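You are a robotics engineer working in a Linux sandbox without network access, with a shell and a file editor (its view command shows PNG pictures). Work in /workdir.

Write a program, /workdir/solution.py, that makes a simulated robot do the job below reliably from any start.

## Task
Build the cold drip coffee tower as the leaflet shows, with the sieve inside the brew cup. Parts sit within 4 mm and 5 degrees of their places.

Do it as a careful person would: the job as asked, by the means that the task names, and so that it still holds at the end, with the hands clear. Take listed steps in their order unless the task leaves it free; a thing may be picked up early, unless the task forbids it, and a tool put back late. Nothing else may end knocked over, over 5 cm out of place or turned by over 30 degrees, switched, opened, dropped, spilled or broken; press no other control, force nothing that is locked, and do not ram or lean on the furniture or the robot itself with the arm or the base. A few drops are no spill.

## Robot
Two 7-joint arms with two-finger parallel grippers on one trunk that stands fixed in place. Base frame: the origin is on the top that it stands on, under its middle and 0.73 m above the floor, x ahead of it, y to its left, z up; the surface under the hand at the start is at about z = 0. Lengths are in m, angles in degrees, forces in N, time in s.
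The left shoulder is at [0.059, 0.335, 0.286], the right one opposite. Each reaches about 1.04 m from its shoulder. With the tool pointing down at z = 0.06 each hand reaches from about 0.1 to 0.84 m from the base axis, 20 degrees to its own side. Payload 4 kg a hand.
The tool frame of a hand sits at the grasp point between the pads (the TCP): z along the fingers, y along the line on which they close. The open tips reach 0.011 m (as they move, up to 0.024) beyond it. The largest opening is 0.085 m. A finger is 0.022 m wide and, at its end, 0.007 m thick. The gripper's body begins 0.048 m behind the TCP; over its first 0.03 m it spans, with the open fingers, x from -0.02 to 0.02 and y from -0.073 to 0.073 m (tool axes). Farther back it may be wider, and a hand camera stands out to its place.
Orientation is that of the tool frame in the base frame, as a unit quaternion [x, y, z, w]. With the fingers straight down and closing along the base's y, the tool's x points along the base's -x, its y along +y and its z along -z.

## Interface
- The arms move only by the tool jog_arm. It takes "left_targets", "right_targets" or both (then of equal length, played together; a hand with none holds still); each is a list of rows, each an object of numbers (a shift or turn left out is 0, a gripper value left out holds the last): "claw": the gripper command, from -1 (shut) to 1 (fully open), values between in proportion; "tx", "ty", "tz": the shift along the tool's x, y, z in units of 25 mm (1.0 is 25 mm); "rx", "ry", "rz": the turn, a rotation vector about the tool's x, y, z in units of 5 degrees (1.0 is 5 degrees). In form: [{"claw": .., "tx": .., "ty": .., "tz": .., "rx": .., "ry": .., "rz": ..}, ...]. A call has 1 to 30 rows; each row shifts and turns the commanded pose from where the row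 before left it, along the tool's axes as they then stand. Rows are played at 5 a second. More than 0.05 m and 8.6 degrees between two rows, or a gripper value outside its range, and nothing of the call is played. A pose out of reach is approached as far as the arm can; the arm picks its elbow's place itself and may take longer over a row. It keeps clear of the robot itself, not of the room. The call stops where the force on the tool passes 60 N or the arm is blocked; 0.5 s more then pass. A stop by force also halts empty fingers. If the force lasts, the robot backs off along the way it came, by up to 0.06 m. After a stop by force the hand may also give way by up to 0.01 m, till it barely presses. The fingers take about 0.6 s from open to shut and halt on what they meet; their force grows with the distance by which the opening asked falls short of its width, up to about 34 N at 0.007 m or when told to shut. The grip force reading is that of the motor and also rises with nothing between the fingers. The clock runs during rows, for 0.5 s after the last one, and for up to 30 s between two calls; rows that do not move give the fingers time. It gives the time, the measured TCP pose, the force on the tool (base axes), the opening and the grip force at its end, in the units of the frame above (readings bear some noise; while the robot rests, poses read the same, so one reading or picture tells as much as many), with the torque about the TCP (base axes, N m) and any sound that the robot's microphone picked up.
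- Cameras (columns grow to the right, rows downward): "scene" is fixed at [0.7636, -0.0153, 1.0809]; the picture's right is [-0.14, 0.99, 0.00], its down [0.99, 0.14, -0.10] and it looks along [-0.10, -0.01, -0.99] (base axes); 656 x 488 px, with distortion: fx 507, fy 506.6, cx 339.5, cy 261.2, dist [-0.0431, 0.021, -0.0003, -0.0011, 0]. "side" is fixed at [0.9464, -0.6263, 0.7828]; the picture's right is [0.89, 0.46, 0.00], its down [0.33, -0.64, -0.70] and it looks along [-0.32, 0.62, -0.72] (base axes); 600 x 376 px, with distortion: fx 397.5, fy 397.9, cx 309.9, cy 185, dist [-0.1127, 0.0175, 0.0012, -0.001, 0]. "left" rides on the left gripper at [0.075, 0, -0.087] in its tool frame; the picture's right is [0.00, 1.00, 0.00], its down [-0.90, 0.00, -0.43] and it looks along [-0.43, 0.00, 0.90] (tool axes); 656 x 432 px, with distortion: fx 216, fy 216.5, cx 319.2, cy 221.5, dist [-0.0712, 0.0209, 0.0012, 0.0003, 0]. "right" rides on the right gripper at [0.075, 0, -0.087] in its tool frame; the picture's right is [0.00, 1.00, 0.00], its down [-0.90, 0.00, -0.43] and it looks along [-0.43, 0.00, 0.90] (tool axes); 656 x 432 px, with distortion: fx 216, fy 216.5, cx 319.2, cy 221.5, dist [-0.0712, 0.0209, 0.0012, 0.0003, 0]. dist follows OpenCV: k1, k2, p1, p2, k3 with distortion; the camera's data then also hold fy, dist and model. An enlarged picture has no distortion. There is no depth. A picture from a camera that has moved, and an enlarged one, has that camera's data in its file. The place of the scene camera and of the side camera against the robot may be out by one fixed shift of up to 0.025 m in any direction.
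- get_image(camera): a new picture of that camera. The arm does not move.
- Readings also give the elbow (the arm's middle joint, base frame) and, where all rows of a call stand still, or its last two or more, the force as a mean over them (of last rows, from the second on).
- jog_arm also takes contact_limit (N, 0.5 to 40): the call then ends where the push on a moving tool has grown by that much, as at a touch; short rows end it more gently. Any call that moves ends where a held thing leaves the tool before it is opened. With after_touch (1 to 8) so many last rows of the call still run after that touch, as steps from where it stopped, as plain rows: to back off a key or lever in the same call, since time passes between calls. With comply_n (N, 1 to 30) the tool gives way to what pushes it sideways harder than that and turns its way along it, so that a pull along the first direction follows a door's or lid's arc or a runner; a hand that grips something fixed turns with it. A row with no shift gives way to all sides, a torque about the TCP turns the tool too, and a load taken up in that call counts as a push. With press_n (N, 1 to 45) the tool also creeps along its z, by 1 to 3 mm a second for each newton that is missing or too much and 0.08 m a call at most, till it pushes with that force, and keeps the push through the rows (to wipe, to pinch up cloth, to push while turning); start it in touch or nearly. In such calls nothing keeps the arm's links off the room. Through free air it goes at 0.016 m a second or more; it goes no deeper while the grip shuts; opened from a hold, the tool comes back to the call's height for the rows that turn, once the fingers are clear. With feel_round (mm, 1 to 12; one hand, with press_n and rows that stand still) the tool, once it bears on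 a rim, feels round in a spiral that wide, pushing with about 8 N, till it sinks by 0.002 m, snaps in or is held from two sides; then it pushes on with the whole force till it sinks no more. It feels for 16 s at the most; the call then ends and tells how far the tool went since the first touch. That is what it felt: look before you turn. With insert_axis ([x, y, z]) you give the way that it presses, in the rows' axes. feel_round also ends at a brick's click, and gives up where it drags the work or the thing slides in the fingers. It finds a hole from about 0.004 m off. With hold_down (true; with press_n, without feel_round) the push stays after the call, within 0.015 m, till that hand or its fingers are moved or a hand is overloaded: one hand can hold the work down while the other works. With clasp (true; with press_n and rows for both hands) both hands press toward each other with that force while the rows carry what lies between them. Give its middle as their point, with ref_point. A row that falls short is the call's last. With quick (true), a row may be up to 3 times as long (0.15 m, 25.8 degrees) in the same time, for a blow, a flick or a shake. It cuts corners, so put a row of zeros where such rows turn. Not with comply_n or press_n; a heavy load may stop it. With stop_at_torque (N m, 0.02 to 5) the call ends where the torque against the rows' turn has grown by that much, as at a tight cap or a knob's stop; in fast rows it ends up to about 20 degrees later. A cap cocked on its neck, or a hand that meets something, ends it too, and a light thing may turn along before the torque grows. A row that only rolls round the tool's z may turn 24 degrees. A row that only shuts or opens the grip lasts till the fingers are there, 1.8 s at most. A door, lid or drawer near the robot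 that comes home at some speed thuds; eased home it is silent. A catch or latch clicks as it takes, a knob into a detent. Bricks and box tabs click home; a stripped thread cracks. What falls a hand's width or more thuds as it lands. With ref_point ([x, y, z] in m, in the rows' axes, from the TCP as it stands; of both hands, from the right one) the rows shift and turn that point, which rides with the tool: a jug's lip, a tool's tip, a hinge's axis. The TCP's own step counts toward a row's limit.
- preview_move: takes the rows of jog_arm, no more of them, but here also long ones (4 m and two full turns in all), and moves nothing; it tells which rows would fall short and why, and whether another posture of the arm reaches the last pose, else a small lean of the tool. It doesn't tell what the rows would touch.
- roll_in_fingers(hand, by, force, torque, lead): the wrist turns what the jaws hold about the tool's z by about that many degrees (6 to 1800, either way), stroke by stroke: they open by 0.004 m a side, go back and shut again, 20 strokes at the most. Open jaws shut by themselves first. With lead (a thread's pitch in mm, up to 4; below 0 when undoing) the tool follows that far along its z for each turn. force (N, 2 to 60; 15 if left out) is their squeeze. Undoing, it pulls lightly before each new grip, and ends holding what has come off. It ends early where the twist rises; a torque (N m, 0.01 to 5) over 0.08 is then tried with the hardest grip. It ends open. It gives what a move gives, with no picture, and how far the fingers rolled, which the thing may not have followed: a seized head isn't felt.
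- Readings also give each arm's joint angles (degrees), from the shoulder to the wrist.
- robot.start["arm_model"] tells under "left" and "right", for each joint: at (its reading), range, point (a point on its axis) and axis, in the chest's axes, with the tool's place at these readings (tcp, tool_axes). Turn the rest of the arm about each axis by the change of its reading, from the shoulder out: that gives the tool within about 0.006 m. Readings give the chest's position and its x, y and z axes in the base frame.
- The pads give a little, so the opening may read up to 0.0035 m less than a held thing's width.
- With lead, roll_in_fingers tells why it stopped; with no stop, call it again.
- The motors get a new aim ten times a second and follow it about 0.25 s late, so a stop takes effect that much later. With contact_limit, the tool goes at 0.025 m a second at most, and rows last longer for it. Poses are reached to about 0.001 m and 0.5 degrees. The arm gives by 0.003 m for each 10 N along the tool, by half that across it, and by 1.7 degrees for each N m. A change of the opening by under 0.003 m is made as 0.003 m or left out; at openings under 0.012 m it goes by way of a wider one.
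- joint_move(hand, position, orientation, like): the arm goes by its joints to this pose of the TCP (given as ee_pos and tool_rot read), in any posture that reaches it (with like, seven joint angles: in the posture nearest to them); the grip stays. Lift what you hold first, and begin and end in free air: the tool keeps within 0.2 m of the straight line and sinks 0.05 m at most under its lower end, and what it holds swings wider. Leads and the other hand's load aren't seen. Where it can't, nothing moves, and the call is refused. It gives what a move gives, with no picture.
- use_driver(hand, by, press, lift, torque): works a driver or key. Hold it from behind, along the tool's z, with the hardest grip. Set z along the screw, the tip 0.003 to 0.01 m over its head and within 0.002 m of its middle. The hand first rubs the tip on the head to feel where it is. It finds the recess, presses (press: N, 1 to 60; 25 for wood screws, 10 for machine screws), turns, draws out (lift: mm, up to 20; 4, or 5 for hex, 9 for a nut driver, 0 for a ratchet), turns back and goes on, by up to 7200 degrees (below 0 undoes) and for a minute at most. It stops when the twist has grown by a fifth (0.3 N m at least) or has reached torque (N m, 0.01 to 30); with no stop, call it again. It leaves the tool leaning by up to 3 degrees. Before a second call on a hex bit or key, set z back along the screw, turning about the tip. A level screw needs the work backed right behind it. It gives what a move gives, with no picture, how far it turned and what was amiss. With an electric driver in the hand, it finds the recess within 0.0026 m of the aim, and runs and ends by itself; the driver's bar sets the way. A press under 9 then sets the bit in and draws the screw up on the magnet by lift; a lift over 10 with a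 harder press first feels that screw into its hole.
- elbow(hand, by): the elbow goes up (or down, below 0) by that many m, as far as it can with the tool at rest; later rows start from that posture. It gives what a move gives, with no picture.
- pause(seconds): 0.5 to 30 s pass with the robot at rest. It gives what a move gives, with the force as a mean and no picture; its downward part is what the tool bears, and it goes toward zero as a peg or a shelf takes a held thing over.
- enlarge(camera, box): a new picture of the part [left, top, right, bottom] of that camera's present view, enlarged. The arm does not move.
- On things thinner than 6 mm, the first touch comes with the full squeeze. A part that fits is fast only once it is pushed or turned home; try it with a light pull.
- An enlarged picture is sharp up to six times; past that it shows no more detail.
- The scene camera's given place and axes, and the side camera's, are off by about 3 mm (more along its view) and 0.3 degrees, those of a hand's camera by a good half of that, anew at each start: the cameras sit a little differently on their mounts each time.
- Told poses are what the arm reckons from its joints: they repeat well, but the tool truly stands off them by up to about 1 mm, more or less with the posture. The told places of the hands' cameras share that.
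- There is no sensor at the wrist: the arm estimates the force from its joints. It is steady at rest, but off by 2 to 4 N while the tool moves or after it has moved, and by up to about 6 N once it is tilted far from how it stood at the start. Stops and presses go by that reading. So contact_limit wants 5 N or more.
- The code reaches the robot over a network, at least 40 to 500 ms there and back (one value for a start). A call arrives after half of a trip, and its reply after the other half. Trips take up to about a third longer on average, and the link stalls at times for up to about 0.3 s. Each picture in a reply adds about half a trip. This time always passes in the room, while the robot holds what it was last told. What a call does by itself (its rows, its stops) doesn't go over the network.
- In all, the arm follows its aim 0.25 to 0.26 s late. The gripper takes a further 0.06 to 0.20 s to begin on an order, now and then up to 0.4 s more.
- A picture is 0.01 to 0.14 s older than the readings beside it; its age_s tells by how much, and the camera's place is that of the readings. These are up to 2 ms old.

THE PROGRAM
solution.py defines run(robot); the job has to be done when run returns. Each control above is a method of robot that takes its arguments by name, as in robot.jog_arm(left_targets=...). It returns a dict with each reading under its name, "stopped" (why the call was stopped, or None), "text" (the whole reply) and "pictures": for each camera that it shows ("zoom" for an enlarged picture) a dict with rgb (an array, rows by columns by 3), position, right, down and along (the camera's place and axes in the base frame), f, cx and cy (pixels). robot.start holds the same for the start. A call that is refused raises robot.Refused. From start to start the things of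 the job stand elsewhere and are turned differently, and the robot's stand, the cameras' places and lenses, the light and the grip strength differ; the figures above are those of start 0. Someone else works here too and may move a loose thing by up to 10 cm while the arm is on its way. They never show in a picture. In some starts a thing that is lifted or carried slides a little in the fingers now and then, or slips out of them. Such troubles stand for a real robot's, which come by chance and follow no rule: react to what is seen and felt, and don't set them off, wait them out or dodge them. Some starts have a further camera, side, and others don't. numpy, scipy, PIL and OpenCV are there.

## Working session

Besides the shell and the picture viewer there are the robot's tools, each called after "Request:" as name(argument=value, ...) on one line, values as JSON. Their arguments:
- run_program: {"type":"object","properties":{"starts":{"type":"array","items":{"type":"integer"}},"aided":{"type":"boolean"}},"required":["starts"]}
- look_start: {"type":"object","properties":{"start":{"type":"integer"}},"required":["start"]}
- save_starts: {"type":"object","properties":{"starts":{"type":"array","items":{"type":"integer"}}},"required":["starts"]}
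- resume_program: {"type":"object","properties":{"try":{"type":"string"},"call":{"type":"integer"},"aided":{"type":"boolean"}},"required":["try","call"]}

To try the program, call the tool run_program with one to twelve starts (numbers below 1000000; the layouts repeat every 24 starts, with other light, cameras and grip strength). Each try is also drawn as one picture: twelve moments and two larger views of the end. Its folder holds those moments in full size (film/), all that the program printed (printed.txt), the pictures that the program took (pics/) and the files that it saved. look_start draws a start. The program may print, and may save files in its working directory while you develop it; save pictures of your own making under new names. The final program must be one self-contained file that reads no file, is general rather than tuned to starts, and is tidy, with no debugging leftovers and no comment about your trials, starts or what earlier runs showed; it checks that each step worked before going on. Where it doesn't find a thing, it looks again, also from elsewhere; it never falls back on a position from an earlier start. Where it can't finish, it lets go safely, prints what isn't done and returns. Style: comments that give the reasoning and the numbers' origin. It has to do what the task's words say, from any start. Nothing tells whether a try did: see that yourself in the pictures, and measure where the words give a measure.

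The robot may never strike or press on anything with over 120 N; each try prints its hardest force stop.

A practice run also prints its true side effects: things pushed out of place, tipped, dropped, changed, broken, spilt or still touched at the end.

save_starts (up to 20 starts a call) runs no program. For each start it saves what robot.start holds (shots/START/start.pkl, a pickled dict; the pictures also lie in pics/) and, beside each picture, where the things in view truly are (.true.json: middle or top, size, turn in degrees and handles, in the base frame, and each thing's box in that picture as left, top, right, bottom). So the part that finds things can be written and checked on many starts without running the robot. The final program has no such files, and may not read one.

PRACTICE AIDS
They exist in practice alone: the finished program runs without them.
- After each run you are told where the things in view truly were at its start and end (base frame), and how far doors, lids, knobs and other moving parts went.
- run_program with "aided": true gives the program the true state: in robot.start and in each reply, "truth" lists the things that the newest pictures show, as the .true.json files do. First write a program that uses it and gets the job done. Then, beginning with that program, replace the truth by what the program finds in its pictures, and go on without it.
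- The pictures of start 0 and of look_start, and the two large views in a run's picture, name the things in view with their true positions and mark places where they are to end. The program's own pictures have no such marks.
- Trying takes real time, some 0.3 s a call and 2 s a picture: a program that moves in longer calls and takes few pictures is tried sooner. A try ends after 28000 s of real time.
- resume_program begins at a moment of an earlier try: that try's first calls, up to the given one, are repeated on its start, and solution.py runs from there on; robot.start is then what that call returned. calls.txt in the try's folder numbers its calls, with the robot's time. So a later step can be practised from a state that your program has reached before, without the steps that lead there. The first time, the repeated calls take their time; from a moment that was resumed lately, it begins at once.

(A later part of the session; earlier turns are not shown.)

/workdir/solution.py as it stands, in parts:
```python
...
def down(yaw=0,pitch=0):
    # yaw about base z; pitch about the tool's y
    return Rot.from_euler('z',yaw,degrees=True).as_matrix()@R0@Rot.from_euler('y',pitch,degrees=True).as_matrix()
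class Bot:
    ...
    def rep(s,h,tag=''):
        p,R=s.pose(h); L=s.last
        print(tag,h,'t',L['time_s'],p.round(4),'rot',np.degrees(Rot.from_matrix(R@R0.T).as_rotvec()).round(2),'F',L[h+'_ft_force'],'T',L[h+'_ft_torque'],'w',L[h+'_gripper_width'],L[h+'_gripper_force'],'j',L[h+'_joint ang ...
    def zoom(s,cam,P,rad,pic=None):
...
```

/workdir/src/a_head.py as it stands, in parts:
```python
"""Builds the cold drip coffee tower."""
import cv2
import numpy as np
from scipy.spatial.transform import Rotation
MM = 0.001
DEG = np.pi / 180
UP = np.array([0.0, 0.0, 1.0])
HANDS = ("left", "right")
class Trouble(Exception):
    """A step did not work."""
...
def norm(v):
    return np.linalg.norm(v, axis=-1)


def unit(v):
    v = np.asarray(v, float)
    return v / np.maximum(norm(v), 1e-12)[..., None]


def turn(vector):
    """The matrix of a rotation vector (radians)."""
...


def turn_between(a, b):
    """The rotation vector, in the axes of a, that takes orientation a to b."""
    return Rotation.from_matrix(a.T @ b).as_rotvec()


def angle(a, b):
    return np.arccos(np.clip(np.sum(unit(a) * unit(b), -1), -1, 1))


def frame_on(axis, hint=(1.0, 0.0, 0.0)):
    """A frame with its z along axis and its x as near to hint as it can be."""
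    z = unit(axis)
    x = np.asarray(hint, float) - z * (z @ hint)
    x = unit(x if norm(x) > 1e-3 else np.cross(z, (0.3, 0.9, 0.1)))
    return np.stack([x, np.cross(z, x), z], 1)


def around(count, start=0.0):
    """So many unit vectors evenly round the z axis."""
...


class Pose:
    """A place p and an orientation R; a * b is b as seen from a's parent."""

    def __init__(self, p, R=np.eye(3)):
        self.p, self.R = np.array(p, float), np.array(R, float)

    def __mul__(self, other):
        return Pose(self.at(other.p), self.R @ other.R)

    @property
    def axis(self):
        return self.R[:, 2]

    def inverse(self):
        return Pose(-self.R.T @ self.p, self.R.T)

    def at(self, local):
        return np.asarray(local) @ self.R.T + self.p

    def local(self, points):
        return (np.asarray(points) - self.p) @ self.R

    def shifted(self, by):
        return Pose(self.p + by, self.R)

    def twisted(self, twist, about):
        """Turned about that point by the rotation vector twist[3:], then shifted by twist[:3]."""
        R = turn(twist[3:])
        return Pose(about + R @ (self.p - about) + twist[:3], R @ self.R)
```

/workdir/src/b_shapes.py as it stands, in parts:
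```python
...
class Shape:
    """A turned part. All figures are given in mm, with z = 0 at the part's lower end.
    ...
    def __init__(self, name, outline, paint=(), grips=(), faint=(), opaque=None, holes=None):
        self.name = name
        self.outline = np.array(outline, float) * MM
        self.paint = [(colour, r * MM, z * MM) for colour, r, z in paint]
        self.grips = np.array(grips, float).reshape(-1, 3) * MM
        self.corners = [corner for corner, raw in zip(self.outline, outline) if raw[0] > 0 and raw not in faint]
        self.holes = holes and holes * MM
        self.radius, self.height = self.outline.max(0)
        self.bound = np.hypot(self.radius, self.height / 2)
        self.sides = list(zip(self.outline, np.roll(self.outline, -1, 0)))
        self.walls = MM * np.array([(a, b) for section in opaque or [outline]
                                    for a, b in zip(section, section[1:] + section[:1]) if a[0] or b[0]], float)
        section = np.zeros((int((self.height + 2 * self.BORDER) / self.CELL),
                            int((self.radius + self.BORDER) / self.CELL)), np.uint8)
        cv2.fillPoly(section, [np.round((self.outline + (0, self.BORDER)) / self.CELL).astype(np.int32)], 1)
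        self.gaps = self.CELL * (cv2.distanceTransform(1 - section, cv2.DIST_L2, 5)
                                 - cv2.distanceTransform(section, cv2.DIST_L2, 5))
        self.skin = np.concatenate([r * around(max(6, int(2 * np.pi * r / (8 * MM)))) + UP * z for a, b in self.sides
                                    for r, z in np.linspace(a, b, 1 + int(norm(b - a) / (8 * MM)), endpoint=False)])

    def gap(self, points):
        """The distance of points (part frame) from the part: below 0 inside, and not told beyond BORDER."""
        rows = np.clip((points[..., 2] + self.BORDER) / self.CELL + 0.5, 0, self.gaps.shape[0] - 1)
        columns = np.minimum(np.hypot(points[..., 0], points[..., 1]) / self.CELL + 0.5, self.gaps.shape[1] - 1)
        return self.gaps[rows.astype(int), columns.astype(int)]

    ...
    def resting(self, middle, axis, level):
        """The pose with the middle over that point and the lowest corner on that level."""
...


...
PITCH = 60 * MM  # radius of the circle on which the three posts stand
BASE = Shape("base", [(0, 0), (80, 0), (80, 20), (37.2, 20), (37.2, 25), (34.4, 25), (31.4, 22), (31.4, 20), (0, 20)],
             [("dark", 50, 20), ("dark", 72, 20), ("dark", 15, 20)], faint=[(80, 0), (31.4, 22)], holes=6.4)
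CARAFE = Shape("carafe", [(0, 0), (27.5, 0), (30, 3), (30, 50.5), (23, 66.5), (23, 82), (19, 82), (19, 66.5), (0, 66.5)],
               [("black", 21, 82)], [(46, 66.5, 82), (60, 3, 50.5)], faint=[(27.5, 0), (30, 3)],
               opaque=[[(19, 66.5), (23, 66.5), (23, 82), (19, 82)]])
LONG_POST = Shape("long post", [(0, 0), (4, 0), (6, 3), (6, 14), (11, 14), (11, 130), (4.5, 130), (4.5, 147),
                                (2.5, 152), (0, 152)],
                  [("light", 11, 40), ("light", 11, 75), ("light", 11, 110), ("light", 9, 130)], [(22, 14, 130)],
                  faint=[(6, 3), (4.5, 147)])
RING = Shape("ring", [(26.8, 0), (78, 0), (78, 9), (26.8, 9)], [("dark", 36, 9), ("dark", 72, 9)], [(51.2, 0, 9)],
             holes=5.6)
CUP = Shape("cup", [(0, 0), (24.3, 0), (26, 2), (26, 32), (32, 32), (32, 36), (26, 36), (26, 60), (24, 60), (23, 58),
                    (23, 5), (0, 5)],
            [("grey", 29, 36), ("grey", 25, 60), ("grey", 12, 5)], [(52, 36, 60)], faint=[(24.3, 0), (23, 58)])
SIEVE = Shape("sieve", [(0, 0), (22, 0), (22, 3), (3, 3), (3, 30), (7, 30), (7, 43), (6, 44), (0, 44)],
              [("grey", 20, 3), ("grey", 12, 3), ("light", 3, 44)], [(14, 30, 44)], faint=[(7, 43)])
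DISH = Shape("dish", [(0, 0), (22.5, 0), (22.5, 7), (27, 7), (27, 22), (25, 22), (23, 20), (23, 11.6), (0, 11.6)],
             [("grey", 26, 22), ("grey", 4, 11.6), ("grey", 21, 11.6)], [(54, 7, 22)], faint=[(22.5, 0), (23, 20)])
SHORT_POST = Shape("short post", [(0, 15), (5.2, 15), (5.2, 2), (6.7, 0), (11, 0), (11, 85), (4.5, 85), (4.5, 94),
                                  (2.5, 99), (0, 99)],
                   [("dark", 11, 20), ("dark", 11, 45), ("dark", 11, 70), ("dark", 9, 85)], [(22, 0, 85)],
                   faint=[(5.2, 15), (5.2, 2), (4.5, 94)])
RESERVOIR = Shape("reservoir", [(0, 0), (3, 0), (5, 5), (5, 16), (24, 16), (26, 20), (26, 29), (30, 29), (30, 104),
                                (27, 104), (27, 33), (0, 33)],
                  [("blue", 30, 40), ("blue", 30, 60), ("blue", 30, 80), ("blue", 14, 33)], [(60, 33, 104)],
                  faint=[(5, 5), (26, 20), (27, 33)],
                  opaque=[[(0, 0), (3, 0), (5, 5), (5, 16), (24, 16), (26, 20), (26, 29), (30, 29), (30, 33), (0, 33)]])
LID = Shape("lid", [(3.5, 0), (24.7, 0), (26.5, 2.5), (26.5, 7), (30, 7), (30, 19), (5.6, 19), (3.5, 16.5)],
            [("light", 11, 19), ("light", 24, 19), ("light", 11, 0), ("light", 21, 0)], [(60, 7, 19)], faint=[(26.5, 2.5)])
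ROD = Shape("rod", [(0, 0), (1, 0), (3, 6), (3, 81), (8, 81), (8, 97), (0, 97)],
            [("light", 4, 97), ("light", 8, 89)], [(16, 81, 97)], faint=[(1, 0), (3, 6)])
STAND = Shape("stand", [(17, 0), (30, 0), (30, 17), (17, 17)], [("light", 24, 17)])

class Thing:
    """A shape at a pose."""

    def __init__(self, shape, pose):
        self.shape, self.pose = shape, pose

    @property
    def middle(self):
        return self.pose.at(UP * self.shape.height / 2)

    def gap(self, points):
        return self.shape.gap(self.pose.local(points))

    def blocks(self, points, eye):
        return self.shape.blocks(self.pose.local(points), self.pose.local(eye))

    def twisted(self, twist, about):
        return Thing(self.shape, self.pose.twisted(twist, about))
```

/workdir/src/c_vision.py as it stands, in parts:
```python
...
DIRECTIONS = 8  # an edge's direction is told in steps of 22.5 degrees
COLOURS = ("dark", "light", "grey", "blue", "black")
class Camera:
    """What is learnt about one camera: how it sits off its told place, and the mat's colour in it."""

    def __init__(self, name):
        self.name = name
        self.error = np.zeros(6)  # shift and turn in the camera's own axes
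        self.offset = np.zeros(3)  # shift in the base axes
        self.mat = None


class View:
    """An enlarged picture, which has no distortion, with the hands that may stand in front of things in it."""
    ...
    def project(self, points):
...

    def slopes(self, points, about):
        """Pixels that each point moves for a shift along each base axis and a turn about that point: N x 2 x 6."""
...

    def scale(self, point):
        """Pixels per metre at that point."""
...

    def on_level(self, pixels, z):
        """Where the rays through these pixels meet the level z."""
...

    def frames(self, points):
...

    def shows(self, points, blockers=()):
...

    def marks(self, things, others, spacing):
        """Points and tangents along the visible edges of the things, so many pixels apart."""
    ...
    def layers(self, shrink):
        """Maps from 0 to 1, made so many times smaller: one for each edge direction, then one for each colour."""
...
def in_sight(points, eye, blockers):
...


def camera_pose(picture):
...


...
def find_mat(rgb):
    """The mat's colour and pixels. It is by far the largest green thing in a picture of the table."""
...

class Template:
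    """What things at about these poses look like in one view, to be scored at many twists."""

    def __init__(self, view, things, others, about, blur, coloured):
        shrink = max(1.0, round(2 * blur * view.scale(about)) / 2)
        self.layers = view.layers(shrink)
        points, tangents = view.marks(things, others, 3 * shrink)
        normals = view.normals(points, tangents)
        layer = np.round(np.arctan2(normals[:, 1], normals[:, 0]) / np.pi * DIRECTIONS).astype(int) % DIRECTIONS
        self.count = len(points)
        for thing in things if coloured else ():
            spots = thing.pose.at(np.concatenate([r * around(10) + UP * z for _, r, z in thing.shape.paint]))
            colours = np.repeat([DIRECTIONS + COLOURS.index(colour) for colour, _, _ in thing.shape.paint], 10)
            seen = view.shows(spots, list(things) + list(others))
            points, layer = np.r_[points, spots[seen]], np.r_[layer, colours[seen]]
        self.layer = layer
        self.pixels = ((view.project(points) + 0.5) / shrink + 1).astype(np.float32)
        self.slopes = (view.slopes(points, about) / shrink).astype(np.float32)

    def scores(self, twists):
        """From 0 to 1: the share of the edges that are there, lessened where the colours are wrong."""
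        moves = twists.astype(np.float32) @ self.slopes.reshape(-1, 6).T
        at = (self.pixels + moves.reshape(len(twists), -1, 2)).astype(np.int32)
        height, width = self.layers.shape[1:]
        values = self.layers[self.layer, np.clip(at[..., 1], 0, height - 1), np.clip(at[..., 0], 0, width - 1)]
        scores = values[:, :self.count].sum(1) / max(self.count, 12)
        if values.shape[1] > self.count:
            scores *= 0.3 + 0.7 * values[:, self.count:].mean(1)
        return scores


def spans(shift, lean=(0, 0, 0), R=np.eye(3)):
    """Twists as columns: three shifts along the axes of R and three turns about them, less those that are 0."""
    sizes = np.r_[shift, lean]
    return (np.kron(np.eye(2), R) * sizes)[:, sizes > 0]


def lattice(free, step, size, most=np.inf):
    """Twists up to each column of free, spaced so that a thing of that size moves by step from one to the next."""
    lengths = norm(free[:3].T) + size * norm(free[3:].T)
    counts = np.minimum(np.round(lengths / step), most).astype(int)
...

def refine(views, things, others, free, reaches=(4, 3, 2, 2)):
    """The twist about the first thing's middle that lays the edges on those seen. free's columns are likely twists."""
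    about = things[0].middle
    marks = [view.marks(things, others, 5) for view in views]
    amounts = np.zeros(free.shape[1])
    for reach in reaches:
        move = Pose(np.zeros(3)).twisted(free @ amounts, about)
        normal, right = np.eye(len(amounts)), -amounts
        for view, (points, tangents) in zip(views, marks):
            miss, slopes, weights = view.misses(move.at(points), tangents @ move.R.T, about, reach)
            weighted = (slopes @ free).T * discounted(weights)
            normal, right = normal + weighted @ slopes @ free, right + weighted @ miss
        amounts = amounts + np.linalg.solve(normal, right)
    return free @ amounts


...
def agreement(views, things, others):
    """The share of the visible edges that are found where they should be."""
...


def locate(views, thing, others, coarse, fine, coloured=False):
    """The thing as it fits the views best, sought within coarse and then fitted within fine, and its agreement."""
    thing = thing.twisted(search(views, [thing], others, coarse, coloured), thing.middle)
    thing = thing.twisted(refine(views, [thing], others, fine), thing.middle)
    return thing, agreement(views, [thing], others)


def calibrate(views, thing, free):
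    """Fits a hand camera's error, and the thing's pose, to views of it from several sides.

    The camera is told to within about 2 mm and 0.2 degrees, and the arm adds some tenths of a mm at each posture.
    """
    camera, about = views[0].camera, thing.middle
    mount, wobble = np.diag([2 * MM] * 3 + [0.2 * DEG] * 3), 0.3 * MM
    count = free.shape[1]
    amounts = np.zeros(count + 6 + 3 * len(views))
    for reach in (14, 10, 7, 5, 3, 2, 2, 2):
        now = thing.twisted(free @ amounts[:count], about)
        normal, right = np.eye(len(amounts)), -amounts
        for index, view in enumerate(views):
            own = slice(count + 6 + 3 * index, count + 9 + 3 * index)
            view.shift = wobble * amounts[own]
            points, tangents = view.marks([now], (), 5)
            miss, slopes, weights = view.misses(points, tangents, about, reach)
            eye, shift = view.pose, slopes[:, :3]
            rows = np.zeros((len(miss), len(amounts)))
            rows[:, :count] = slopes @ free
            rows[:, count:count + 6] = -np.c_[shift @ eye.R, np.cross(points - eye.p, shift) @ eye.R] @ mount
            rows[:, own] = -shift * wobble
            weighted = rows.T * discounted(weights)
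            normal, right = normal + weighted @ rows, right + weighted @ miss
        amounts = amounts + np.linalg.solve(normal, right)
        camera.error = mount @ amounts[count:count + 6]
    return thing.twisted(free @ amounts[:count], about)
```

```bash
cd /workdir; python - <<'E'
s=open('src/a_head.py').read()
s=s.replace('''import cv2
''','''import functools

import cv2
''')
s=s[:s.index('class Pose:')]+'''class Pose:
    """A place p and an orientation R, or a whole stack of them; a * b is b as seen from a's parent."""

    def __init__(self, p, R=np.eye(3)):
        p, R = np.array(p, float), np.array(R, float)
        stack = np.broadcast_shapes(p.shape[:-1], R.shape[:-2])
        self.p, self.R = np.broadcast_to(p, stack + (3,)), np.broadcast_to(R, stack + (3, 3))

    def __mul__(self, other):
        return Pose(self.p + np.einsum("...ij,...j->...i", self.R, other.p), self.R @ other.R)

    def __getitem__(self, index):
        return Pose(self.p[index], self.R[index])

    @property
    def axis(self):
        return self.R[..., 2]

    def inverse(self):
        return Pose(-self.R.T @ self.p, self.R.T)

    def at(self, local):
        return np.asarray(local) @ np.swapaxes(self.R, -1, -2) + (self.p if self.p.ndim == 1 else self.p[:, None])

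    def local(self, points):
        return (np.asarray(points) - self.p) @ self.R

    def shifted(self, by):
        return Pose(self.p + by, self.R)

    def raised_to(self, z):
        return self.shifted(UP * (z - self.p[2]))

    def twisted(self, twist, about):
        """Turned about that point by the rotation vector twist[3:], then shifted by twist[:3]."""
        R = turn(twist[3:])
        return Pose(about + R @ (self.p - about) + twist[:3], R @ self.R)


def spins(count):
    """So many turns evenly round the z axis."""
    return Pose(np.zeros(3), turn(np.outer(np.arange(count) * 2 * np.pi / count, UP)))


'''
s=s.replace('''def unit(v):''','''def dot(a, b):
    return np.sum(a * b, -1)


def unit(v):''')
s=s.replace('np.clip(np.sum(unit(a) * unit(b), -1), -1, 1)','np.clip(dot(unit(a), unit(b)), -1, 1)')
s=s.replace('return Rotation.from_matrix(a.T @ b).as_rotvec()','return Rotation.from_matrix(np.swapaxes(a, -1, -2) @ b).as_rotvec()')
s=s.replace('''def frame_on(''','''def swing(a, b):
    """The shortest rotation vector that takes direction a to b."""
    return unit(np.cross(a, b)) * angle(a, b)


def frame_on(''')
open('src/a_head.py','w').write(s)

s=open('src/b_shapes.py').read()
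s=s.replace('''    def gap(self, points):
        return self.shape.gap(self.pose.local(points))
''','''    @property
    def skin(self):
        return self.pose.at(self.shape.skin)

    @property
    def upright(self):
        return angle(self.pose.axis, UP) < 8 * DEG

    def gap(self, points):
        return self.shape.gap(self.pose.local(points))
''')
s=s.replace('''

class Thing:''','''# What the parts are laid out on counts only as something to keep off, so these sizes are rounded up.
RACK = Shape("rack", [(0, 0), (32, 0), (32, 14.5), (0, 14.5)])
BLOCK = Shape("block", [(0, 0), (22, 0), (22, 30), (0, 30)])
BARS = Shape("bars", [(31, 0), (73, 0), (73, 9), (31, 9)])


class Thing:''')
s=s.replace('''        self.radius, self.height = self.outline.max(0)
''','''        self.turns = 3 if holes else 24  # ways round the axis that are told apart
        self.radius, self.height = self.outline.max(0)
''').replace("# ways round the axis that are told apart","# how many ways round its axis it may be taken or set")
open('src/b_shapes.py','w').write(s)

s=open('src/c_vision.py').read()
def rep(a,b):
    global s
    assert a in s,a
    s=s.replace(a,b)
rep('''    def __init__(self, name):
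        self.name = name
        self.error = np.zeros(6)  # shift and turn in the camera's own axes
        self.offset = np.zeros(3)  # shift in the base axes
        self.mat = None
''','''    def __init__(self, robot, name):
        self.robot, self.name, self.lens = robot, name, robot.start["pictures"][name]
        self.size = np.array(self.lens["rgb"].shape[1::-1])
        self.error = np.zeros(6)  # shift and turn in the camera's own axes
        self.offset = np.zeros(3)  # shift in the base axes
        self.mat = None

    def look(self, eye=None, points=None, hands=()):
        """A view that frames the points from the camera's told pose, or the whole picture."""
        low, high = np.zeros(2), self.size
        if points is not None:
            q = eye.local(points)
            rays = np.clip(q[:, :2] / np.maximum(q[:, 2:], 0.02), -2, 2)
            square = dot(rays, rays)[:, None]
            k1, k2 = self.lens.get("dist", (0, 0))[:2]
            pixels = rays * (1 + k1 * square + k2 * square ** 2) * self.lens["f"] + (self.lens["cx"], self.lens["cy"])
            low, high = np.clip(pixels.min(0), 0, self.size), np.clip(pixels.max(0), 0, self.size)
            # Past six times there is no more detail, and a square frame keeps the scale moderate.
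            half = np.minimum(max(np.max(high - low), self.size[0] / 6), self.size) / 2
            middle = np.clip((low + high) / 2, half, self.size - half)
            low, high = middle - half, middle + half
        box = [int(value) for value in (*low, *high)]
        return View(self.robot.enlarge(camera=self.name, box=box)["pictures"]["zoom"], self, hands)
''')
a=s.index('class Template:'); b=s.index('def refine(')
s=s[:a]+'''class Template:
    """What things at about these poses look like in one view, to be scored at many twists."""

    def __init__(self, view, things, others, blur, coloured=False):
        about = things[0].middle
        shrink = max(1.0, round(2 * blur * view.scale(about)) / 2)
        self.layers = view.layers(shrink)
        points, tangents = view.marks(things, others, 3 * shrink)
        normals = view.normals(points, tangents)
        self.layer = np.round(np.arctan2(normals[:, 1], normals[:, 0]) / np.pi * DIRECTIONS).astype(int) % DIRECTIONS
        self.count = len(points)
        if coloured:
            paint = things[0].shape.paint
            spots = things[0].pose.at(np.concatenate([r * around(10) + UP * z for _, r, z in paint]))
            colours = np.repeat([DIRECTIONS + COLOURS.index(colour) for colour, _, _ in paint], 10)
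            seen = view.shows(spots, [*things, *others])
            points, self.layer = np.r_[points, spots[seen]], np.r_[self.layer, colours[seen]]
        self.pixels = ((view.project(points) + 0.5) / shrink + 1).astype(np.float32)
        self.slopes = (view.slopes(points, about) / shrink).astype(np.float32)

    def shares(self, twists):
        """For each twist, from 0 to 1: the share of the edges that are there, and how well the colours suit."""
        moves = twists.astype(np.float32) @ self.slopes.reshape(-1, 6).T
        at = (self.pixels + moves.reshape(len(twists), len(self.pixels), 2)).astype(np.int32)
        height, width = self.layers.shape[1:]
        values = self.layers[self.layer, np.clip(at[..., 1], 0, height - 1), np.clip(at[..., 0], 0, width - 1)]
        colours = values[:, self.count:].mean(1) if len(self.pixels) > self.count else np.ones(len(twists))
        return values[:, :self.count].sum(1) / max(self.count, 12), 0.3 + 0.7 * colours

    def scores(self, twists):
        return np.concatenate([np.prod(self.shares(twists[first:first + 4000]), 0) for first in range(0, len(twists), 4000)])


def spans(shift, lean=(0, 0, 0), R=np.eye(3)):
    """Twists as columns: shifts (mm) along the axes of R and turns (degrees) about them, less those that are 0."""
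    sizes = np.r_[np.multiply(shift, MM), np.multiply(lean, DEG)]
    return (np.kron(np.eye(2), R) * sizes)[:, sizes > 0]


def lattice(free, step, size, most=np.inf):
    """Twists up to each column of free, spaced so that a thing of that size moves by step from one to the next."""
    lengths = norm(free[:3].T) + size * norm(free[3:].T)
    counts = np.minimum(np.round(lengths / step), most).astype(int)
    lines = [np.arange(-count, count + 1) * step / length for count, length in zip(counts, lengths)]
    return np.stack(np.meshgrid(*lines), -1).reshape(-1, len(lines)) @ free.T


def search(views, things, others, free, coloured=False):
    """The things, moved together to where they match best. They are sought within free, from coarse to fine."""
    size = things[0].shape.bound
    lengths = norm(free[:3].T) + size * norm(free[3:].T)
    blur = min(2.4 * MM, lengths.max() / 3)
    while np.prod(2 * np.round(lengths / blur) + 1) > 25000:
        blur *= 1.15
    best, most = np.zeros((1, 6)), np.inf
    while True:
        templates = [Template(view, things, others, blur, coloured) for view in views]
        twists = (best[:, None] + lattice(free, blur, size, most)).reshape(-1, 6)
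        scores = sum(template.scores(twists) * template.count ** 0.5 for template in templates)
        # Of equal matches the nearest wins, and the runners-up go on to the next round.
        best = twists[np.argsort(1e-3 * (norm(twists[:, :3]) + size * norm(twists[:, 3:])) - scores)[:8]]
        things = [thing.twisted(best[0], things[0].middle) for thing in things]
        best, most, blur = best - best[0], 2 if free.shape[1] < 5 else 1, blur / 2
        if blur < 0.4 * MM:
            return things


'''+s[b:]
rep('''    thing = thing.twisted(search(views, [thing], others, coarse, coloured), thing.middle)
''','''    thing, = search(views, [thing], others, coarse, coloured)
''')
open('src/c_vision.py','w').write(s)
E
cat > src/d_arm.py <<'E'
# ---------------------------------------------------------------- the arms

DOWN = np.diag([-1.0, 1.0, -1.0])  # the tool pointing straight down
WIDEST = 85 * MM


def fingertip(opening):
    """How far the fingertips stand beyond the TCP: 11 mm when open, 24 mm when shut, on links 57.5 mm long."""
    return 11 * MM + np.sqrt((57.5 * MM) ** 2 - (opening / 2 - 5.5 * MM) ** 2) - 44 * MM


@functools.cache
def hand_boxes(opening):
    """Low and high corners (tool frame) of boxes round the hand. The fingers' are tight, the others have 3 mm to spare."""
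    half, end = opening / 2 / MM, fingertip(opening) / MM
    finger = [((-11, half, end - 37.5), (11, half + 7.5, end)),
              ((-7, half + 7.5, end - 37.5), (7, half + 13.5, end - 6)),
              ((-20, half, -48), (20, half + 33, end - 37.5)),
              ((-20, half, -48), (20, half / 2 + 52, end - 55))]
    other = [((x0, -y1, z0), (x1, -y0, z1)) for (x0, y0, z0), (x1, y1, z1) in finger]
    palm, wrist, camera = ((-23, -76, -95), (23, 76, -47)), ((-58, -50, -360), (50, 50, -88)), ((30, -30, -115), (97, 30, -76))
    return np.array(finger + other + [palm, wrist, camera]) * MM


@functools.cache
def hand_skin(opening):
    """Points on the faces of those boxes, closest together on the smallest."""
    points = []
    for low, high in hand_boxes(opening):
        spacing = np.clip(np.prod(high - low) ** (1 / 3) / 4, 5 * MM, 18 * MM)
        lines = [np.linspace(a, b, 2 + int((b - a) / spacing)) for a, b in zip(low, high)]
        block = np.stack(np.meshgrid(*lines), -1).reshape(-1, 3)
        points.append(block[np.any(np.isclose(block, low) | np.isclose(block, high), 1)])
    return np.concatenate(points)


class Hand:
    """A hand at one moment, as something that hides things and is to be kept off."""

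    def __init__(self, pose, opening):
        self.pose = pose
        boxes = hand_boxes(round(float(np.clip(opening, 0, WIDEST)), 3))
        self.low, self.high = boxes[:, 0] - 2 * MM, boxes[:, 1] + 2 * MM

    def blocks(self, points, eye):
        p, way = self.pose.local(points)[:, None], ((eye - points) @ self.pose.R)[:, None] + 1e-12
        crossings = np.sort([(self.low - p) / way, (self.high - p) / way], 0)
        enter, leave = crossings[0].max(-1), crossings[1].min(-1)
        # A box that the ray leaves only beyond the eye is the camera's own housing.
        return np.any((enter < leave) & (leave > 0) & (leave < 1), 1)

    def gap(self, points):
        """The distance from a sausage that holds the whole hand and wrist."""
        q = self.pose.local(points)
        return norm(q - UP * np.clip(q[..., 2:], -0.3, -0.06)) - 0.11


class Arm:
    """One arm with its hand and camera. Its poses are the told ones plus the offset that the camera has shown."""

    def __init__(self, robot, name, readings):
        self.robot, self.name, self.readings = robot, name, readings
        self.side = 1 if name == "left" else -1
        self.camera = Camera(robot, name)
        self.mount = self.pose.inverse() * camera_pose(self.camera.lens)
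        model = robot.start["arm_model"][name]
        chest = Pose(readings["chest position"], np.transpose(readings["chest axes"]))
        first, second, _, elbow, _, wrist, _, tcp = chest.at([*model["point"], model["tcp"]])
        self.shoulder = np.r_[first[:2], second[2]]
        self.upper, self.fore, self.beyond = norm(elbow - second), norm(wrist - elbow), norm(tcp - wrist)
        self.load = None  # the thing held,
        self.in_hand = None  # its pose in the tool frame,
        self.held_width = None  # and the opening read on it

    @property
    def pose(self):
        return Pose(self.readings[self.name + "_ee_pos"] + self.camera.offset,
                    Rotation.from_quat(self.readings[self.name + "_tool_rot"]).as_matrix())

    @property
    def opening(self):
        return self.readings[self.name + "_gripper_width"]

    @property
    def hand(self):
        return Hand(self.pose, self.opening)

    @property
    def skin(self):
        """Points on the hand and its load, in the tool frame."""
        skin = hand_skin(round(float(np.clip(self.opening, 0, WIDEST)), 3))
        return np.r_[skin, self.in_hand.at(self.load.shape.skin)] if self.load else skin

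    def look(self, points, hands=()):
        return self.camera.look(self.pose * self.mount, points, [self.hand, *hands])

    def wrist_line(self, tool):
        """The distance and way from the shoulder to the wrist, and the ways up and to the left across that line."""
        line = tool.p - tool.axis * self.beyond - self.shoulder
        way = unit(line)
        high = unit(UP - way * way[..., 2:])
        return norm(line), way, high, np.cross(high, way)

    def posture(self, tool):
        """The wrist's distance and its three angles at these tool poses, with the elbow swung out as far as now."""
        _, _, high, left = self.wrist_line(self.pose)
        elbow = self.readings[self.name + "_elbow"] - self.shoulder
        swivel = np.arctan2(elbow @ left, elbow @ high)
        reach, way, high, left = self.wrist_line(tool)
        bulge = np.cos(swivel) * high + np.sin(swivel) * left
        cosine = np.clip((self.fore ** 2 - self.upper ** 2 + reach ** 2) / (2 * reach * self.fore), -1, 1)[..., None]
        forearm, hinge = cosine * way - np.sqrt(1 - cosine ** 2) * bulge, np.cross(bulge, way)
        sweep = np.arctan2(dot(tool.axis, hinge), dot(tool.axis, np.cross(hinge, forearm)))
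        roll = np.arctan2(-dot(forearm, tool.R[..., 1]), dot(forearm, tool.R[..., 0]))
        return reach, sweep, angle(forearm, tool.axis), roll

    def strain(self, tool):
        """0 where the arm is at ease and 1 where plans end; the joints' limits and the straight wrist lie at 1.5 or more."""
        reach, sweep, bend, roll = self.posture(tool)
        longest = self.upper + self.fore
        return np.max([0 * reach, (reach - longest + 0.075) / 0.05, (0.36 - reach) / 0.06, (np.abs(sweep) / DEG - 90) / 40,
                       (bend / DEG - 96) / 14, (35 - bend / DEG) / 15, (np.abs(roll) / DEG - 105) / 45], 0)

    def line(self, a, b, stride, ease=False):
        """Poses from a straight to b, rolling the way round on which the last joint does not pass its stop."""
        lean = swing(a.axis, b.axis)
        roll = turn_between(turn(lean) @ a.R, b.R)[2]
        roll += 2 * np.pi * np.round((self.posture(b)[3] - self.posture(a)[3] - roll) / (2 * np.pi))
        steps = [1.0] * int(np.ceil(max(norm(b.p - a.p) / stride, np.hypot(norm(lean), roll) / (8 * DEG), 0.5)))
        if ease and len(steps) > 1:
            steps = [0.25, 0.6, *steps[1:], 0.6, 0.25]
        shares = (np.cumsum([0, *steps]) / sum(steps))[:, None]
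        return Pose(a.p + shares * (b.p - a.p), turn(shares * lean) @ a.R @ turn(shares * roll * UP))

    def jog(self, rows, **options):
        """Plays the rows. Tells why they were stopped, if they were."""
        for first in range(0, len(rows), 30):
            self.readings.update(self.robot.jog_arm(**{self.name + "_targets": rows[first:first + 30]}, **options))
            if self.load:
                self.load.pose = self.pose * self.in_hand
                if self.opening < self.held_width - 6 * MM:
                    lost, self.load = self.load, None
                    raise Lost(lost, "slipped out of the fingers")
            if self.readings["stopped"]:
                return self.readings["stopped"]
        return None

    def rows(self, goal, stride, ease):
        poses = self.line(self.pose, goal, stride, ease)
        shifts = np.einsum("ni,nij->nj", np.diff(poses.p, axis=0), poses.R[:-1]) / (25 * MM)
        turns = turn_between(poses.R[:-1], poses.R[1:]) / (5 * DEG)
        return [dict(zip(("tx", "ty", "tz", "rx", "ry", "rz"), map(float, row))) for row in np.c_[shifts, turns]]

    def move(self, goal, stride=40 * MM, within=6 * MM):
        """Goes straight through free air, and makes up what is left while that is more than within."""
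        for _ in range(3):
            stopped = self.jog(self.rows(goal, stride, True) + [{}])
            if stopped:
                raise Trouble(f"the {self.name} arm was stopped: {stopped}")
            left = norm(self.pose.p - goal.p) + 0.08 * norm(turn_between(self.pose.R, goal.R))
            if left < within:
                return
        if left > within + 3 * MM:
            raise Trouble(f"the {self.name} arm does not reach {np.round(goal.p, 3)}")

    def feel(self, goal, stride):
        """Goes slowly and stops at a touch; 7 N is just over what the force reading may err by. Tells the way left."""
        self.jog(self.rows(goal, stride, False), contact_limit=7)
        return norm(self.pose.p - goal.p)

    def grip(self, opening):
        self.jog([{"claw": float(np.clip(2 * opening / WIDEST - 1, -1, 1))}])


class Lost(Trouble):
    """A thing is no longer where it was thought to be."""

    def __init__(self, thing, why):
        super().__init__(f"the {thing.shape.name} {why}")
        self.thing = thing


E
cat > src/e_table.py <<'E'
# ---------------------------------------------------------------- what is where

KIT = [RING] * 2 + [RESERVOIR, CARAFE, CUP, DISH, LID, SIEVE] + [LONG_POST] * 3 + [SHORT_POST] * 3 + [ROD]
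MAT = 8 * MM  # about the level of the mat's top; the hands' cameras measure it
TILE = 120 * MM  # a part looks much the same anywhere within a square this wide
SURE, LIKELY = 0.45, 0.3  # likeness at which a part counts as found anywhere, and where it is expected


def likeness(views, thing, others):
    colours = [Template(view, [thing], others, MM, True).shares(np.zeros((1, 6)))[1][0] for view in views]
    return agreement(views, [thing], others) * np.mean(colours)


def tiles(low, high):
    """The middles of the squares that cover a level rectangle."""
    counts = np.ceil((high - low)[:2] / TILE).astype(int)
    lines = [(a + b) / 2 + TILE * (np.arange(count) - (count - 1) / 2) for a, b, count in zip(low, high, counts)]
    return [np.array([x, y, low[2]]) for x in lines[0] for y in lines[1]]


def best_view(views, point):
    return min(views, key=lambda view: np.max(np.abs(view.project(point) / view.size - 0.5)))


class Table:
    """The tower as far as it is built, the loose parts, and what they are laid out on."""

    def __init__(self):
        self.tower, self.loose, self.fixtures = [], [], []
        self.stand = None
        self.level = MAT

    def things(self, *without):
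        return [thing for thing in self.tower + self.loose + self.fixtures if thing not in without]

    def missing(self):
        shapes = list(KIT)
        for thing in self.tower[1:] + self.loose:
            shapes.remove(thing.shape)
        return shapes

    def clearance(self, clouds, without=(), hand=None):
        """The least distance of each cloud of points from the things, the leaflet and another hand."""
        points = clouds.reshape(-1, 3)
        # The leaflet's board stands behind the mat, 0.13 m or more from the base's middle. It leans back, 0.27 m high.
        ahead = points[:, 0] - (self.tower[0].pose.p[0] - 0.13)
        gaps = np.minimum(np.maximum((ahead + 0.5 * points[:, 2]) * 0.9, points[:, 2] - 0.28), Shape.BORDER)
        if hand:
            gaps = np.minimum(gaps, hand.gap(points))
        low, high = points.min(0), points.max(0)
        for thing in self.things(*without):
            skin = thing.skin
            first, last = skin.min(0) - Shape.BORDER, skin.max(0) + Shape.BORDER
            if np.all(first < high) and np.all(last > low):
                near = np.flatnonzero((points[:, 2] < last[2]) & (points[:, 1] > first[1]) & (points[:, 1] < last[1]))
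                gaps[near] = np.minimum(gaps[near], thing.gap(points[near]))
        return gaps.reshape(clouds.shape[:-1]).min(-1)

    def has_room(self, thing):
        """Whether the thing can be there, given the parts known; a fit may be some millimetres out."""
        skin = thing.skin
        return all(np.mean(other.gap(skin) < 1 * MM) < 0.15 and other.gap(thing.middle) > -3 * MM
                   and norm(other.middle - thing.middle) > 15 * MM for other in self.tower + self.loose)

    def confirm(self, views, things):
        """Follows the things where they have shifted a little. Returns those that should be in sight and are not."""
        absent = []
        for thing in things:
            view, others = best_view(views, thing.middle), self.things(thing)
            if view.shows(thing.skin, others).mean() < 0.4 or view.frames(thing.skin).mean() < 0.9:
                continue
            found, _ = locate([view], thing, others, spans((7, 7, 0)), spans((2, 2, 1), (1, 1, 0)), True)
            if likeness([view], found, others) < LIKELY:
                absent.append(thing)
            elif thing.upright:
                thing.pose = thing.pose.shifted((found.middle - thing.middle) * (1, 1, 0))
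        return absent

    def guesses(self, shape, views, places, tilt):
        """The best rough matches of the shape, tilted so far in any direction, in the tiles round the places."""
        blur = 3 * MM if tilt else 2.5 * MM
        shifts = lattice(spans((TILE / 2 / MM, TILE / 2 / MM, 0)), blur, 0)
        sway = np.sin(tilt) * max(shape.height / 2, shape.radius)
        axes = around(1 + int(sway * np.pi / blur / 1.4)) * np.sin(tilt) + UP * np.cos(tilt)
        found = []
        for place in places:
            view = best_view(views, place)
            spots = place + shifts[:, :3] + UP * shape.radius
            colours = view.layers(2.0)[[DIRECTIONS + COLOURS.index(colour) for colour, _, _ in shape.paint]].max(0)
            pixels = np.clip((view.project(spots) / 2).astype(int) + 1, 0, np.array(colours.shape[::-1]) - 1)
            if tilt and np.sum(in_sight(spots[colours[pixels[:, 1], pixels[:, 0]] > 0.5], view.pose.p, self.things())) < 5:
                continue
            for axis in axes:
                thing = Thing(shape, shape.resting(place, axis, self.level))
                scores = Template(view, [thing], (), blur, True).scores(shifts)
                for _ in range(3):
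                    best = np.argmax(scores)
                    found.append((scores[best], Thing(shape, thing.pose.shifted(shifts[best, :3])), view))
                    scores[norm(shifts - shifts[best]) < 20 * MM] = 0
        return sorted(found, key=lambda guess: -guess[0])

    def find(self, shape, views, places, tilts=(0,)):
        """The best match of the shape that is not a part known already, with its likeness."""
        best, best_likeness = None, 0
        for tilt in tilts:
            tried = []
            for _, thing, view in self.guesses(shape, views, places, tilt * DEG):
                if any(norm(thing.middle - other.middle) < 12 * MM and angle(thing.pose.axis, other.pose.axis) < 25 * DEG
                       for other in tried) or not self.has_room(thing):
                    continue
                tried.append(thing)
                others = self.tower + self.loose
                lean = 12 if 0 < tilt < 180 else 0
                coarse = spans((4, 4, 0), (0, 0, 60 if shape.holes else 0)) if not lean else np.c_[
                    spans((4, 4, 0)), spans((0, 0, 0), (lean, lean, 0), thing.pose.R)]
                fine = np.c_[spans((2, 2, 10 if lean or shape.holes else 2)), spans((0, 0, 0), (lean / 3, lean / 3, 0), thing.pose.R)]
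                thing, _ = locate([view], thing, others, coarse, fine, True)
                value = likeness([view], thing, others)
                if value > best_likeness and self.has_room(thing):
                    best, best_likeness = thing, value
                if len(tried) == 6:
                    break
            if best_likeness > SURE + 0.1:
                break
        return best, best_likeness

    def gather(self, views, places, shapes):
        """Looks for the shapes: first upright, and then, with more of the picture explained, fallen over or leaning."""
        for tilts in ((0,), (0, 90, 180, 70, 110, 50, 25)):
            absent = []
            for shape in shapes:
                thing, value = self.find(shape, views, places, [t for t in tilts if t <= (25 if shape.holes else 180)])
                if value > (SURE if len(tilts) == 1 else LIKELY):
                    self.loose.append(thing)
                else:
                    absent.append(shape)
            shapes = absent

    def note_fixtures(self, views, places):
        """What each part is first seen standing in or on stays there when the part is taken."""
        self.stand, value = self.find(STAND, views, places)
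        if value < SURE:
            self.stand = None
        under = {LONG_POST: RACK, ROD: BLOCK, RING: BARS, RESERVOIR: None if self.stand else STAND}
        for thing in self.loose:
            if under.get(thing.shape) and thing.upright:
                self.fixtures.append(Thing(under[thing.shape], Pose(thing.pose.p).raised_to(self.level)))
        self.fixtures += [self.stand] if self.stand else []


E
```

```text
(no output)
```

```bash
cd /workdir; python - <<'E'
def edit(f,*pairs):
    s=open(f).read()
    for a,b in pairs:
        assert a in s,a
        s=s.replace(a,b)
    open(f,'w').write(s)
edit('src/b_shapes.py',('''    @property
    def upright(self):''','''    def box(self, margin):
        """The low and high corners of a box round the thing."""
        axis = self.pose.axis
        half = np.abs(axis) * self.shape.height / 2 + np.sqrt(np.maximum(1 - axis ** 2, 0)) * self.shape.radius + margin
        return self.middle - half, self.middle + half

    def surroundings(self, margin):
        """The thing's outside, pushed out by the margin."""
        skin = self.skin
        return skin + margin * unit(skin - self.middle)

    @property
    def upright(self):'''))
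edit('src/e_table.py',('''            skin = thing.skin
            first, last = skin.min(0) - Shape.BORDER, skin.max(0) + Shape.BORDER
''','''            first, last = thing.box(Shape.BORDER)
'''),('''                lean = 12 if 0 < tilt < 180 else 0
                coarse = spans((4, 4, 0), (0, 0, 60 if shape.holes else 0)) if not lean else np.c_[
                    spans((4, 4, 0)), spans((0, 0, 0), (lean, lean, 0), thing.pose.R)]
                fine = np.c_[spans((2, 2, 10 if lean or shape.holes else 2)), spans((0, 0, 0), (lean / 3, lean / 3, 0), thing.pose.R)]
                thing, _ = locate([view], thing, others, coarse, fine, True)
''','''                lean = 12 if 0 < tilt < 180 else 0
                fine = leeway(thing, (2, 2, 10 if lean or shape.holes else 2), lean / 3, 1)
                thing, _ = locate([view], thing, others, leeway(thing, (4, 4, 0), lean), fine, True)
                if shape.holes:
                    thing, = spun([view], [thing], others)
                    thing = thing.twisted(refine([view], [thing], others, fine), thing.middle)
'''))
edit('src/c_vision.py',('''def lattice(''','''def leeway(thing, shift, lean, spin=0):
    """Shifts along the base axes, leans across the thing's axis, and a spin about it if it has holes to show one."""
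    return np.c_[spans(shift), spans((0, 0, 0), (lean, lean, spin if thing.shape.holes else 0), thing.pose.R)]


def lattice('''),('''def refine(''','''def spun(views, things, others):
    """The things, turned together about the first one's axis to where its three holes match best."""
    first = things[0]
    options = [[thing.twisted(np.r_[0, 0, 0, first.pose.axis * spin * DEG], first.middle) for thing in things]
               for spin in range(-60, 60, 2)]
    return max(options, key=lambda option: sum(Template(view, option, others, MM).scores(np.zeros((1, 6)))[0] for view in views))


def refine('''))
E
cat > src/f_plan.py <<'E'
# ---------------------------------------------------------------- planning

HOVER = 90 * MM  # how far back along its axis the hand looks at a part, before a grip and after one
ARRIVAL = 30 * MM  # a part arrives this high over its mouth, in case it has slid down in the fingers


class Place:
    """Where a part goes: at an offset from the thing that bears it (figures in mm).

    entry: how far it travels from the mouth to its seat. drop: how far above the seat the fingers must let go.
    """

    def __init__(self, support, offset, entry, drop=0):
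        self.support, self.offset = support, Pose(np.multiply(offset, MM))
        self.entry, self.drop = entry * MM, drop * MM
        self.release = (2 if drop else 4) * MM  # each finger opens by this much; less where there is no room

    @property
    def pose(self):
        return self.support.pose * self.offset


class Grasp:
    """The tool's pose in a part's frame, the width held, the room beside each open finger, and how poor a hold it is."""

    def __init__(self, pose, width, slack, cost):
        self.pose, self.width, self.slack, self.cost = pose, width, slack, cost


@functools.cache
def grasps(shape):
    """Every way to hold the shape across its axis, the best first. A ring is held by its rim, between two holes."""
    found = []
    for rank, (width, z0, z1) in enumerate(shape.grips):
        end = fingertip(width)
        stretch = np.outer(np.arange(z0 + 0.25 * MM, z1, 0.5 * MM), UP)
        heights = z1 + np.r_[np.arange(12, -18, -1.5), np.arange(-18, (z0 - z1) / MM, -12)] * MM
        mounts = [Pose(np.zeros(3))]
        tilts = [0] + [sign * tilt for tilt in (8, 15, 22, 30, 45, 60, 75, 90, 105, 120) for sign in (1, -1)]
        if shape.holes:
            rim = Pose(around(6)[1] * (shape.radius - width / 2), turn(-30 * DEG * UP))
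            mounts, tilts = [rim, rim * spins(2)[1]], [0]
        for tilt, height in itertools.product(tilts, heights):
            R = turn((0, tilt * DEG, 0)) @ DOWN
            # The pad's working face is 18 mm wide and reaches from 2 to 30 mm behind the tip; off draws it back.
            for off in np.array((0, 4, 7, 10, 13) if abs(tilt) > 20 else (0,)) * MM:
                pose = Pose((np.sign(tilt) * off, 0, height) - R[:, 2] * (end - 15 * MM), R)
                x, _, z = pose.local(stretch).T
                contact = np.sum((np.abs(x) < 9 * MM) & (z < end - 2 * MM) & (z > end - 30 * MM)) * 0.5 * MM
                if contact < 3.5 * MM or shape.gap((mounts[0] * pose).at(hand_skin(width + 6 * MM))).min() < 2 * MM:
                    continue
                cost = (abs(tilt) / 18 + 5 * (1 - contact / min(z1 - z0, 28 * MM)) + off / (10 * MM)
                        + (z1 - height) / (60 * MM) + 3 * rank)
                found += [Grasp(mount * pose, width, slack * MM, cost + extra)
                          for mount in mounts for slack, extra in ((8, 0), (4, 1.5))]
    return sorted(found, key=lambda grasp: grasp.cost)


class Planner:
    """Chooses hands, grasps and ways. Costs are in no unit: 1 is about as bad as a grasp tilted by 18 degrees."""

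    def __init__(self, table, arms):
        self.table, self.arms = table, arms
        self.random = np.random.default_rng(0)
        self.whim = 0.0  # grows with each failure, so that the same choice is not made again

    def other(self, arm):
        return self.arms[1 - self.arms.index(arm)]

    def easiest(self, arm, tools, ways, skin, thing, ample, limit=np.inf):
        """The cost and index of the best of the tool poses, each of which must also be good when shifted by the ways."""
        ways = np.array([np.broadcast_to(way, tools.p.shape) for way in ways])
        strains = np.max([arm.strain(tools.shifted(way)) for way in ways], 0)
        costs = 3 * strains ** 2 + 0.1 * np.abs(arm.posture(tools)[3]) + self.whim * self.random.random(len(strains))
        best = None
        for index in np.argsort(costs):
            if costs[index] >= limit - 0.1:
                break
            cloud = tools[index].at(skin)
            if strains[index] > 1 or cloud[:, 2].min() < self.table.level + 2.5 * MM:
                continue
            gap = self.table.clearance(cloud + ways[:, index, None], [thing]).min()
            cost = costs[index] + 3 * max(0, 1 - gap / ample) ** 2
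            if gap > 1.5 * MM and cost < limit:
                limit, best = cost, index
        return (np.inf, None) if best is None else (limit, best)

    def taking(self, arm, thing, grasp, turns, limit=np.inf):
        tools = thing.pose * turns * grasp.pose
        ways = [np.zeros(3), -tools.axis * HOVER / 2, -tools.axis * HOVER, UP * 60 * MM]
        return self.easiest(arm, tools, ways, hand_skin(grasp.width + 2 * grasp.slack), thing, 10 * MM, limit)

    def setting(self, arm, thing, held, width, place, limit=np.inf):
        """The cost and the tool's pose for letting go there, with the tool at the pose held in the part's frame."""
        tools = place.pose.shifted(UP * place.drop) * spins(thing.shape.turns) * held
        ways = [np.zeros(3), -tools.axis * HOVER, UP * (place.entry - place.drop + ARRIVAL)]
        skin = np.r_[hand_skin(width), hand_skin(width + 2 * place.release)]
        cost, index = self.easiest(arm, tools, ways, skin, thing, 4 * MM, limit)
        return cost, None if index is None else tools[index]

    def choose(self, things, place):
        """The arm, the thing, the grasp and its turn that suit both the taking and the setting down; None if none do."""
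        best, limit = None, np.inf
        turns = spins(things[0].shape.turns)
        for grasp in grasps(things[0].shape):
            if grasp.cost > limit - 0.3:
                break
            for arm, thing in itertools.product(self.arms, things):
                cost = grasp.cost - 0.5 * arm.side * thing.middle[1] + 0.3 + self.whim * self.random.random()
                taking, index = self.taking(arm, thing, grasp, turns, limit - cost)
                if index is not None:
                    cost += taking
                    cost += self.setting(arm, thing, grasp.pose, grasp.width, place, limit - cost)[0]
                    if cost < limit:
                        limit, best = cost, (arm, thing, grasp, turns[index:index + 1])
        return best

    def route(self, arm, goal):
        """Poses to pass on the way to the goal: up, across and down, with a way round to a high end if need be."""
        start, skin, without, hand = arm.pose, arm.skin, [arm.load], self.other(arm).hand
        low, high = sorted((start, goal), key=lambda pose: pose.p[2])
        options = []
        for level in low.p[2] + np.arange(0, 0.36, 0.02):
            top = max(level, high.p[2])
            options.append([low.raised_to(level), high.raised_to(top)])
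            if level < top - 0.03:
                options += [[low.raised_to(level), via.raised_to(level), via, high] for via in high.shifted(0.17 * around(8))]
        if low is goal:
            options = [stops[::-1] for stops in options]
        # What slips out of a low hand falls less far, so height costs as well as length.
        costs = [norm(np.diff([pose.p for pose in (start, *stops, goal)], axis=0)).sum() + 0.03 * len(stops)
                 + 0.5 * min(pose.p[2] for pose in stops) for stops in options]
        bearable = max(1.3, arm.strain(start) + 0.05, arm.strain(goal) + 0.05)
        ample = 22 * MM if arm.load else 35 * MM
        best, limit = None, np.inf
        for index in np.argsort(costs):
            if costs[index] >= limit:
                break
            stops = options[index] + [goal]
            *across, down = [arm.line(a, b, 25 * MM) for a, b in zip(stops, stops[1:])]
            if max(arm.strain(leg).max() for leg in (*across, down)) > bearable:
                continue
            clouds = np.concatenate([leg.at(skin) for leg in across])
            gap = min(self.table.clearance(clouds, without, hand).min(), clouds[..., 2].min() - self.table.level)
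            cost = costs[index] + 20 * max(0, ample - gap)
            if gap > 4 * MM and cost < limit and self.table.clearance(down.at(skin), without).min() > 1 * MM:
                best, limit = stops, cost
        if best is None:
            raise Trouble(f"the {arm.name} arm has no clear way to {np.round(goal.p, 3)}")
        return best

    def vantage(self, arm, centre, eyes, costs):
        """The easiest tool pose that puts the camera at one of the eyes, each with a cost of its own, facing centre."""
        ahead, across = arm.mount.axis, arm.mount.R[:, 0]
        sights = [frame_on(ahead + aside * across).T for aside in (0, -0.5, 0.5)]
        rolls = spins(12).R
        R = np.array([frame_on(centre - eye) @ rolls @ sight for eye in eyes for sight in sights]).reshape(-1, 3, 3)
        tools = Pose(np.repeat(eyes, 36, 0) - R @ arm.mount.p, R)
        strains = arm.strain(tools)
        costs = (np.repeat(costs, 36) + 2 * strains ** 2 + 0.6 * angle(tools.axis, -UP) ** 2
                 + 0.15 * norm(turn_between(arm.pose.R, R)))
        for index in np.argsort(costs):
            cloud = tools[index].at(arm.skin)
            gap = self.table.clearance(cloud, [arm.load], self.other(arm).hand)
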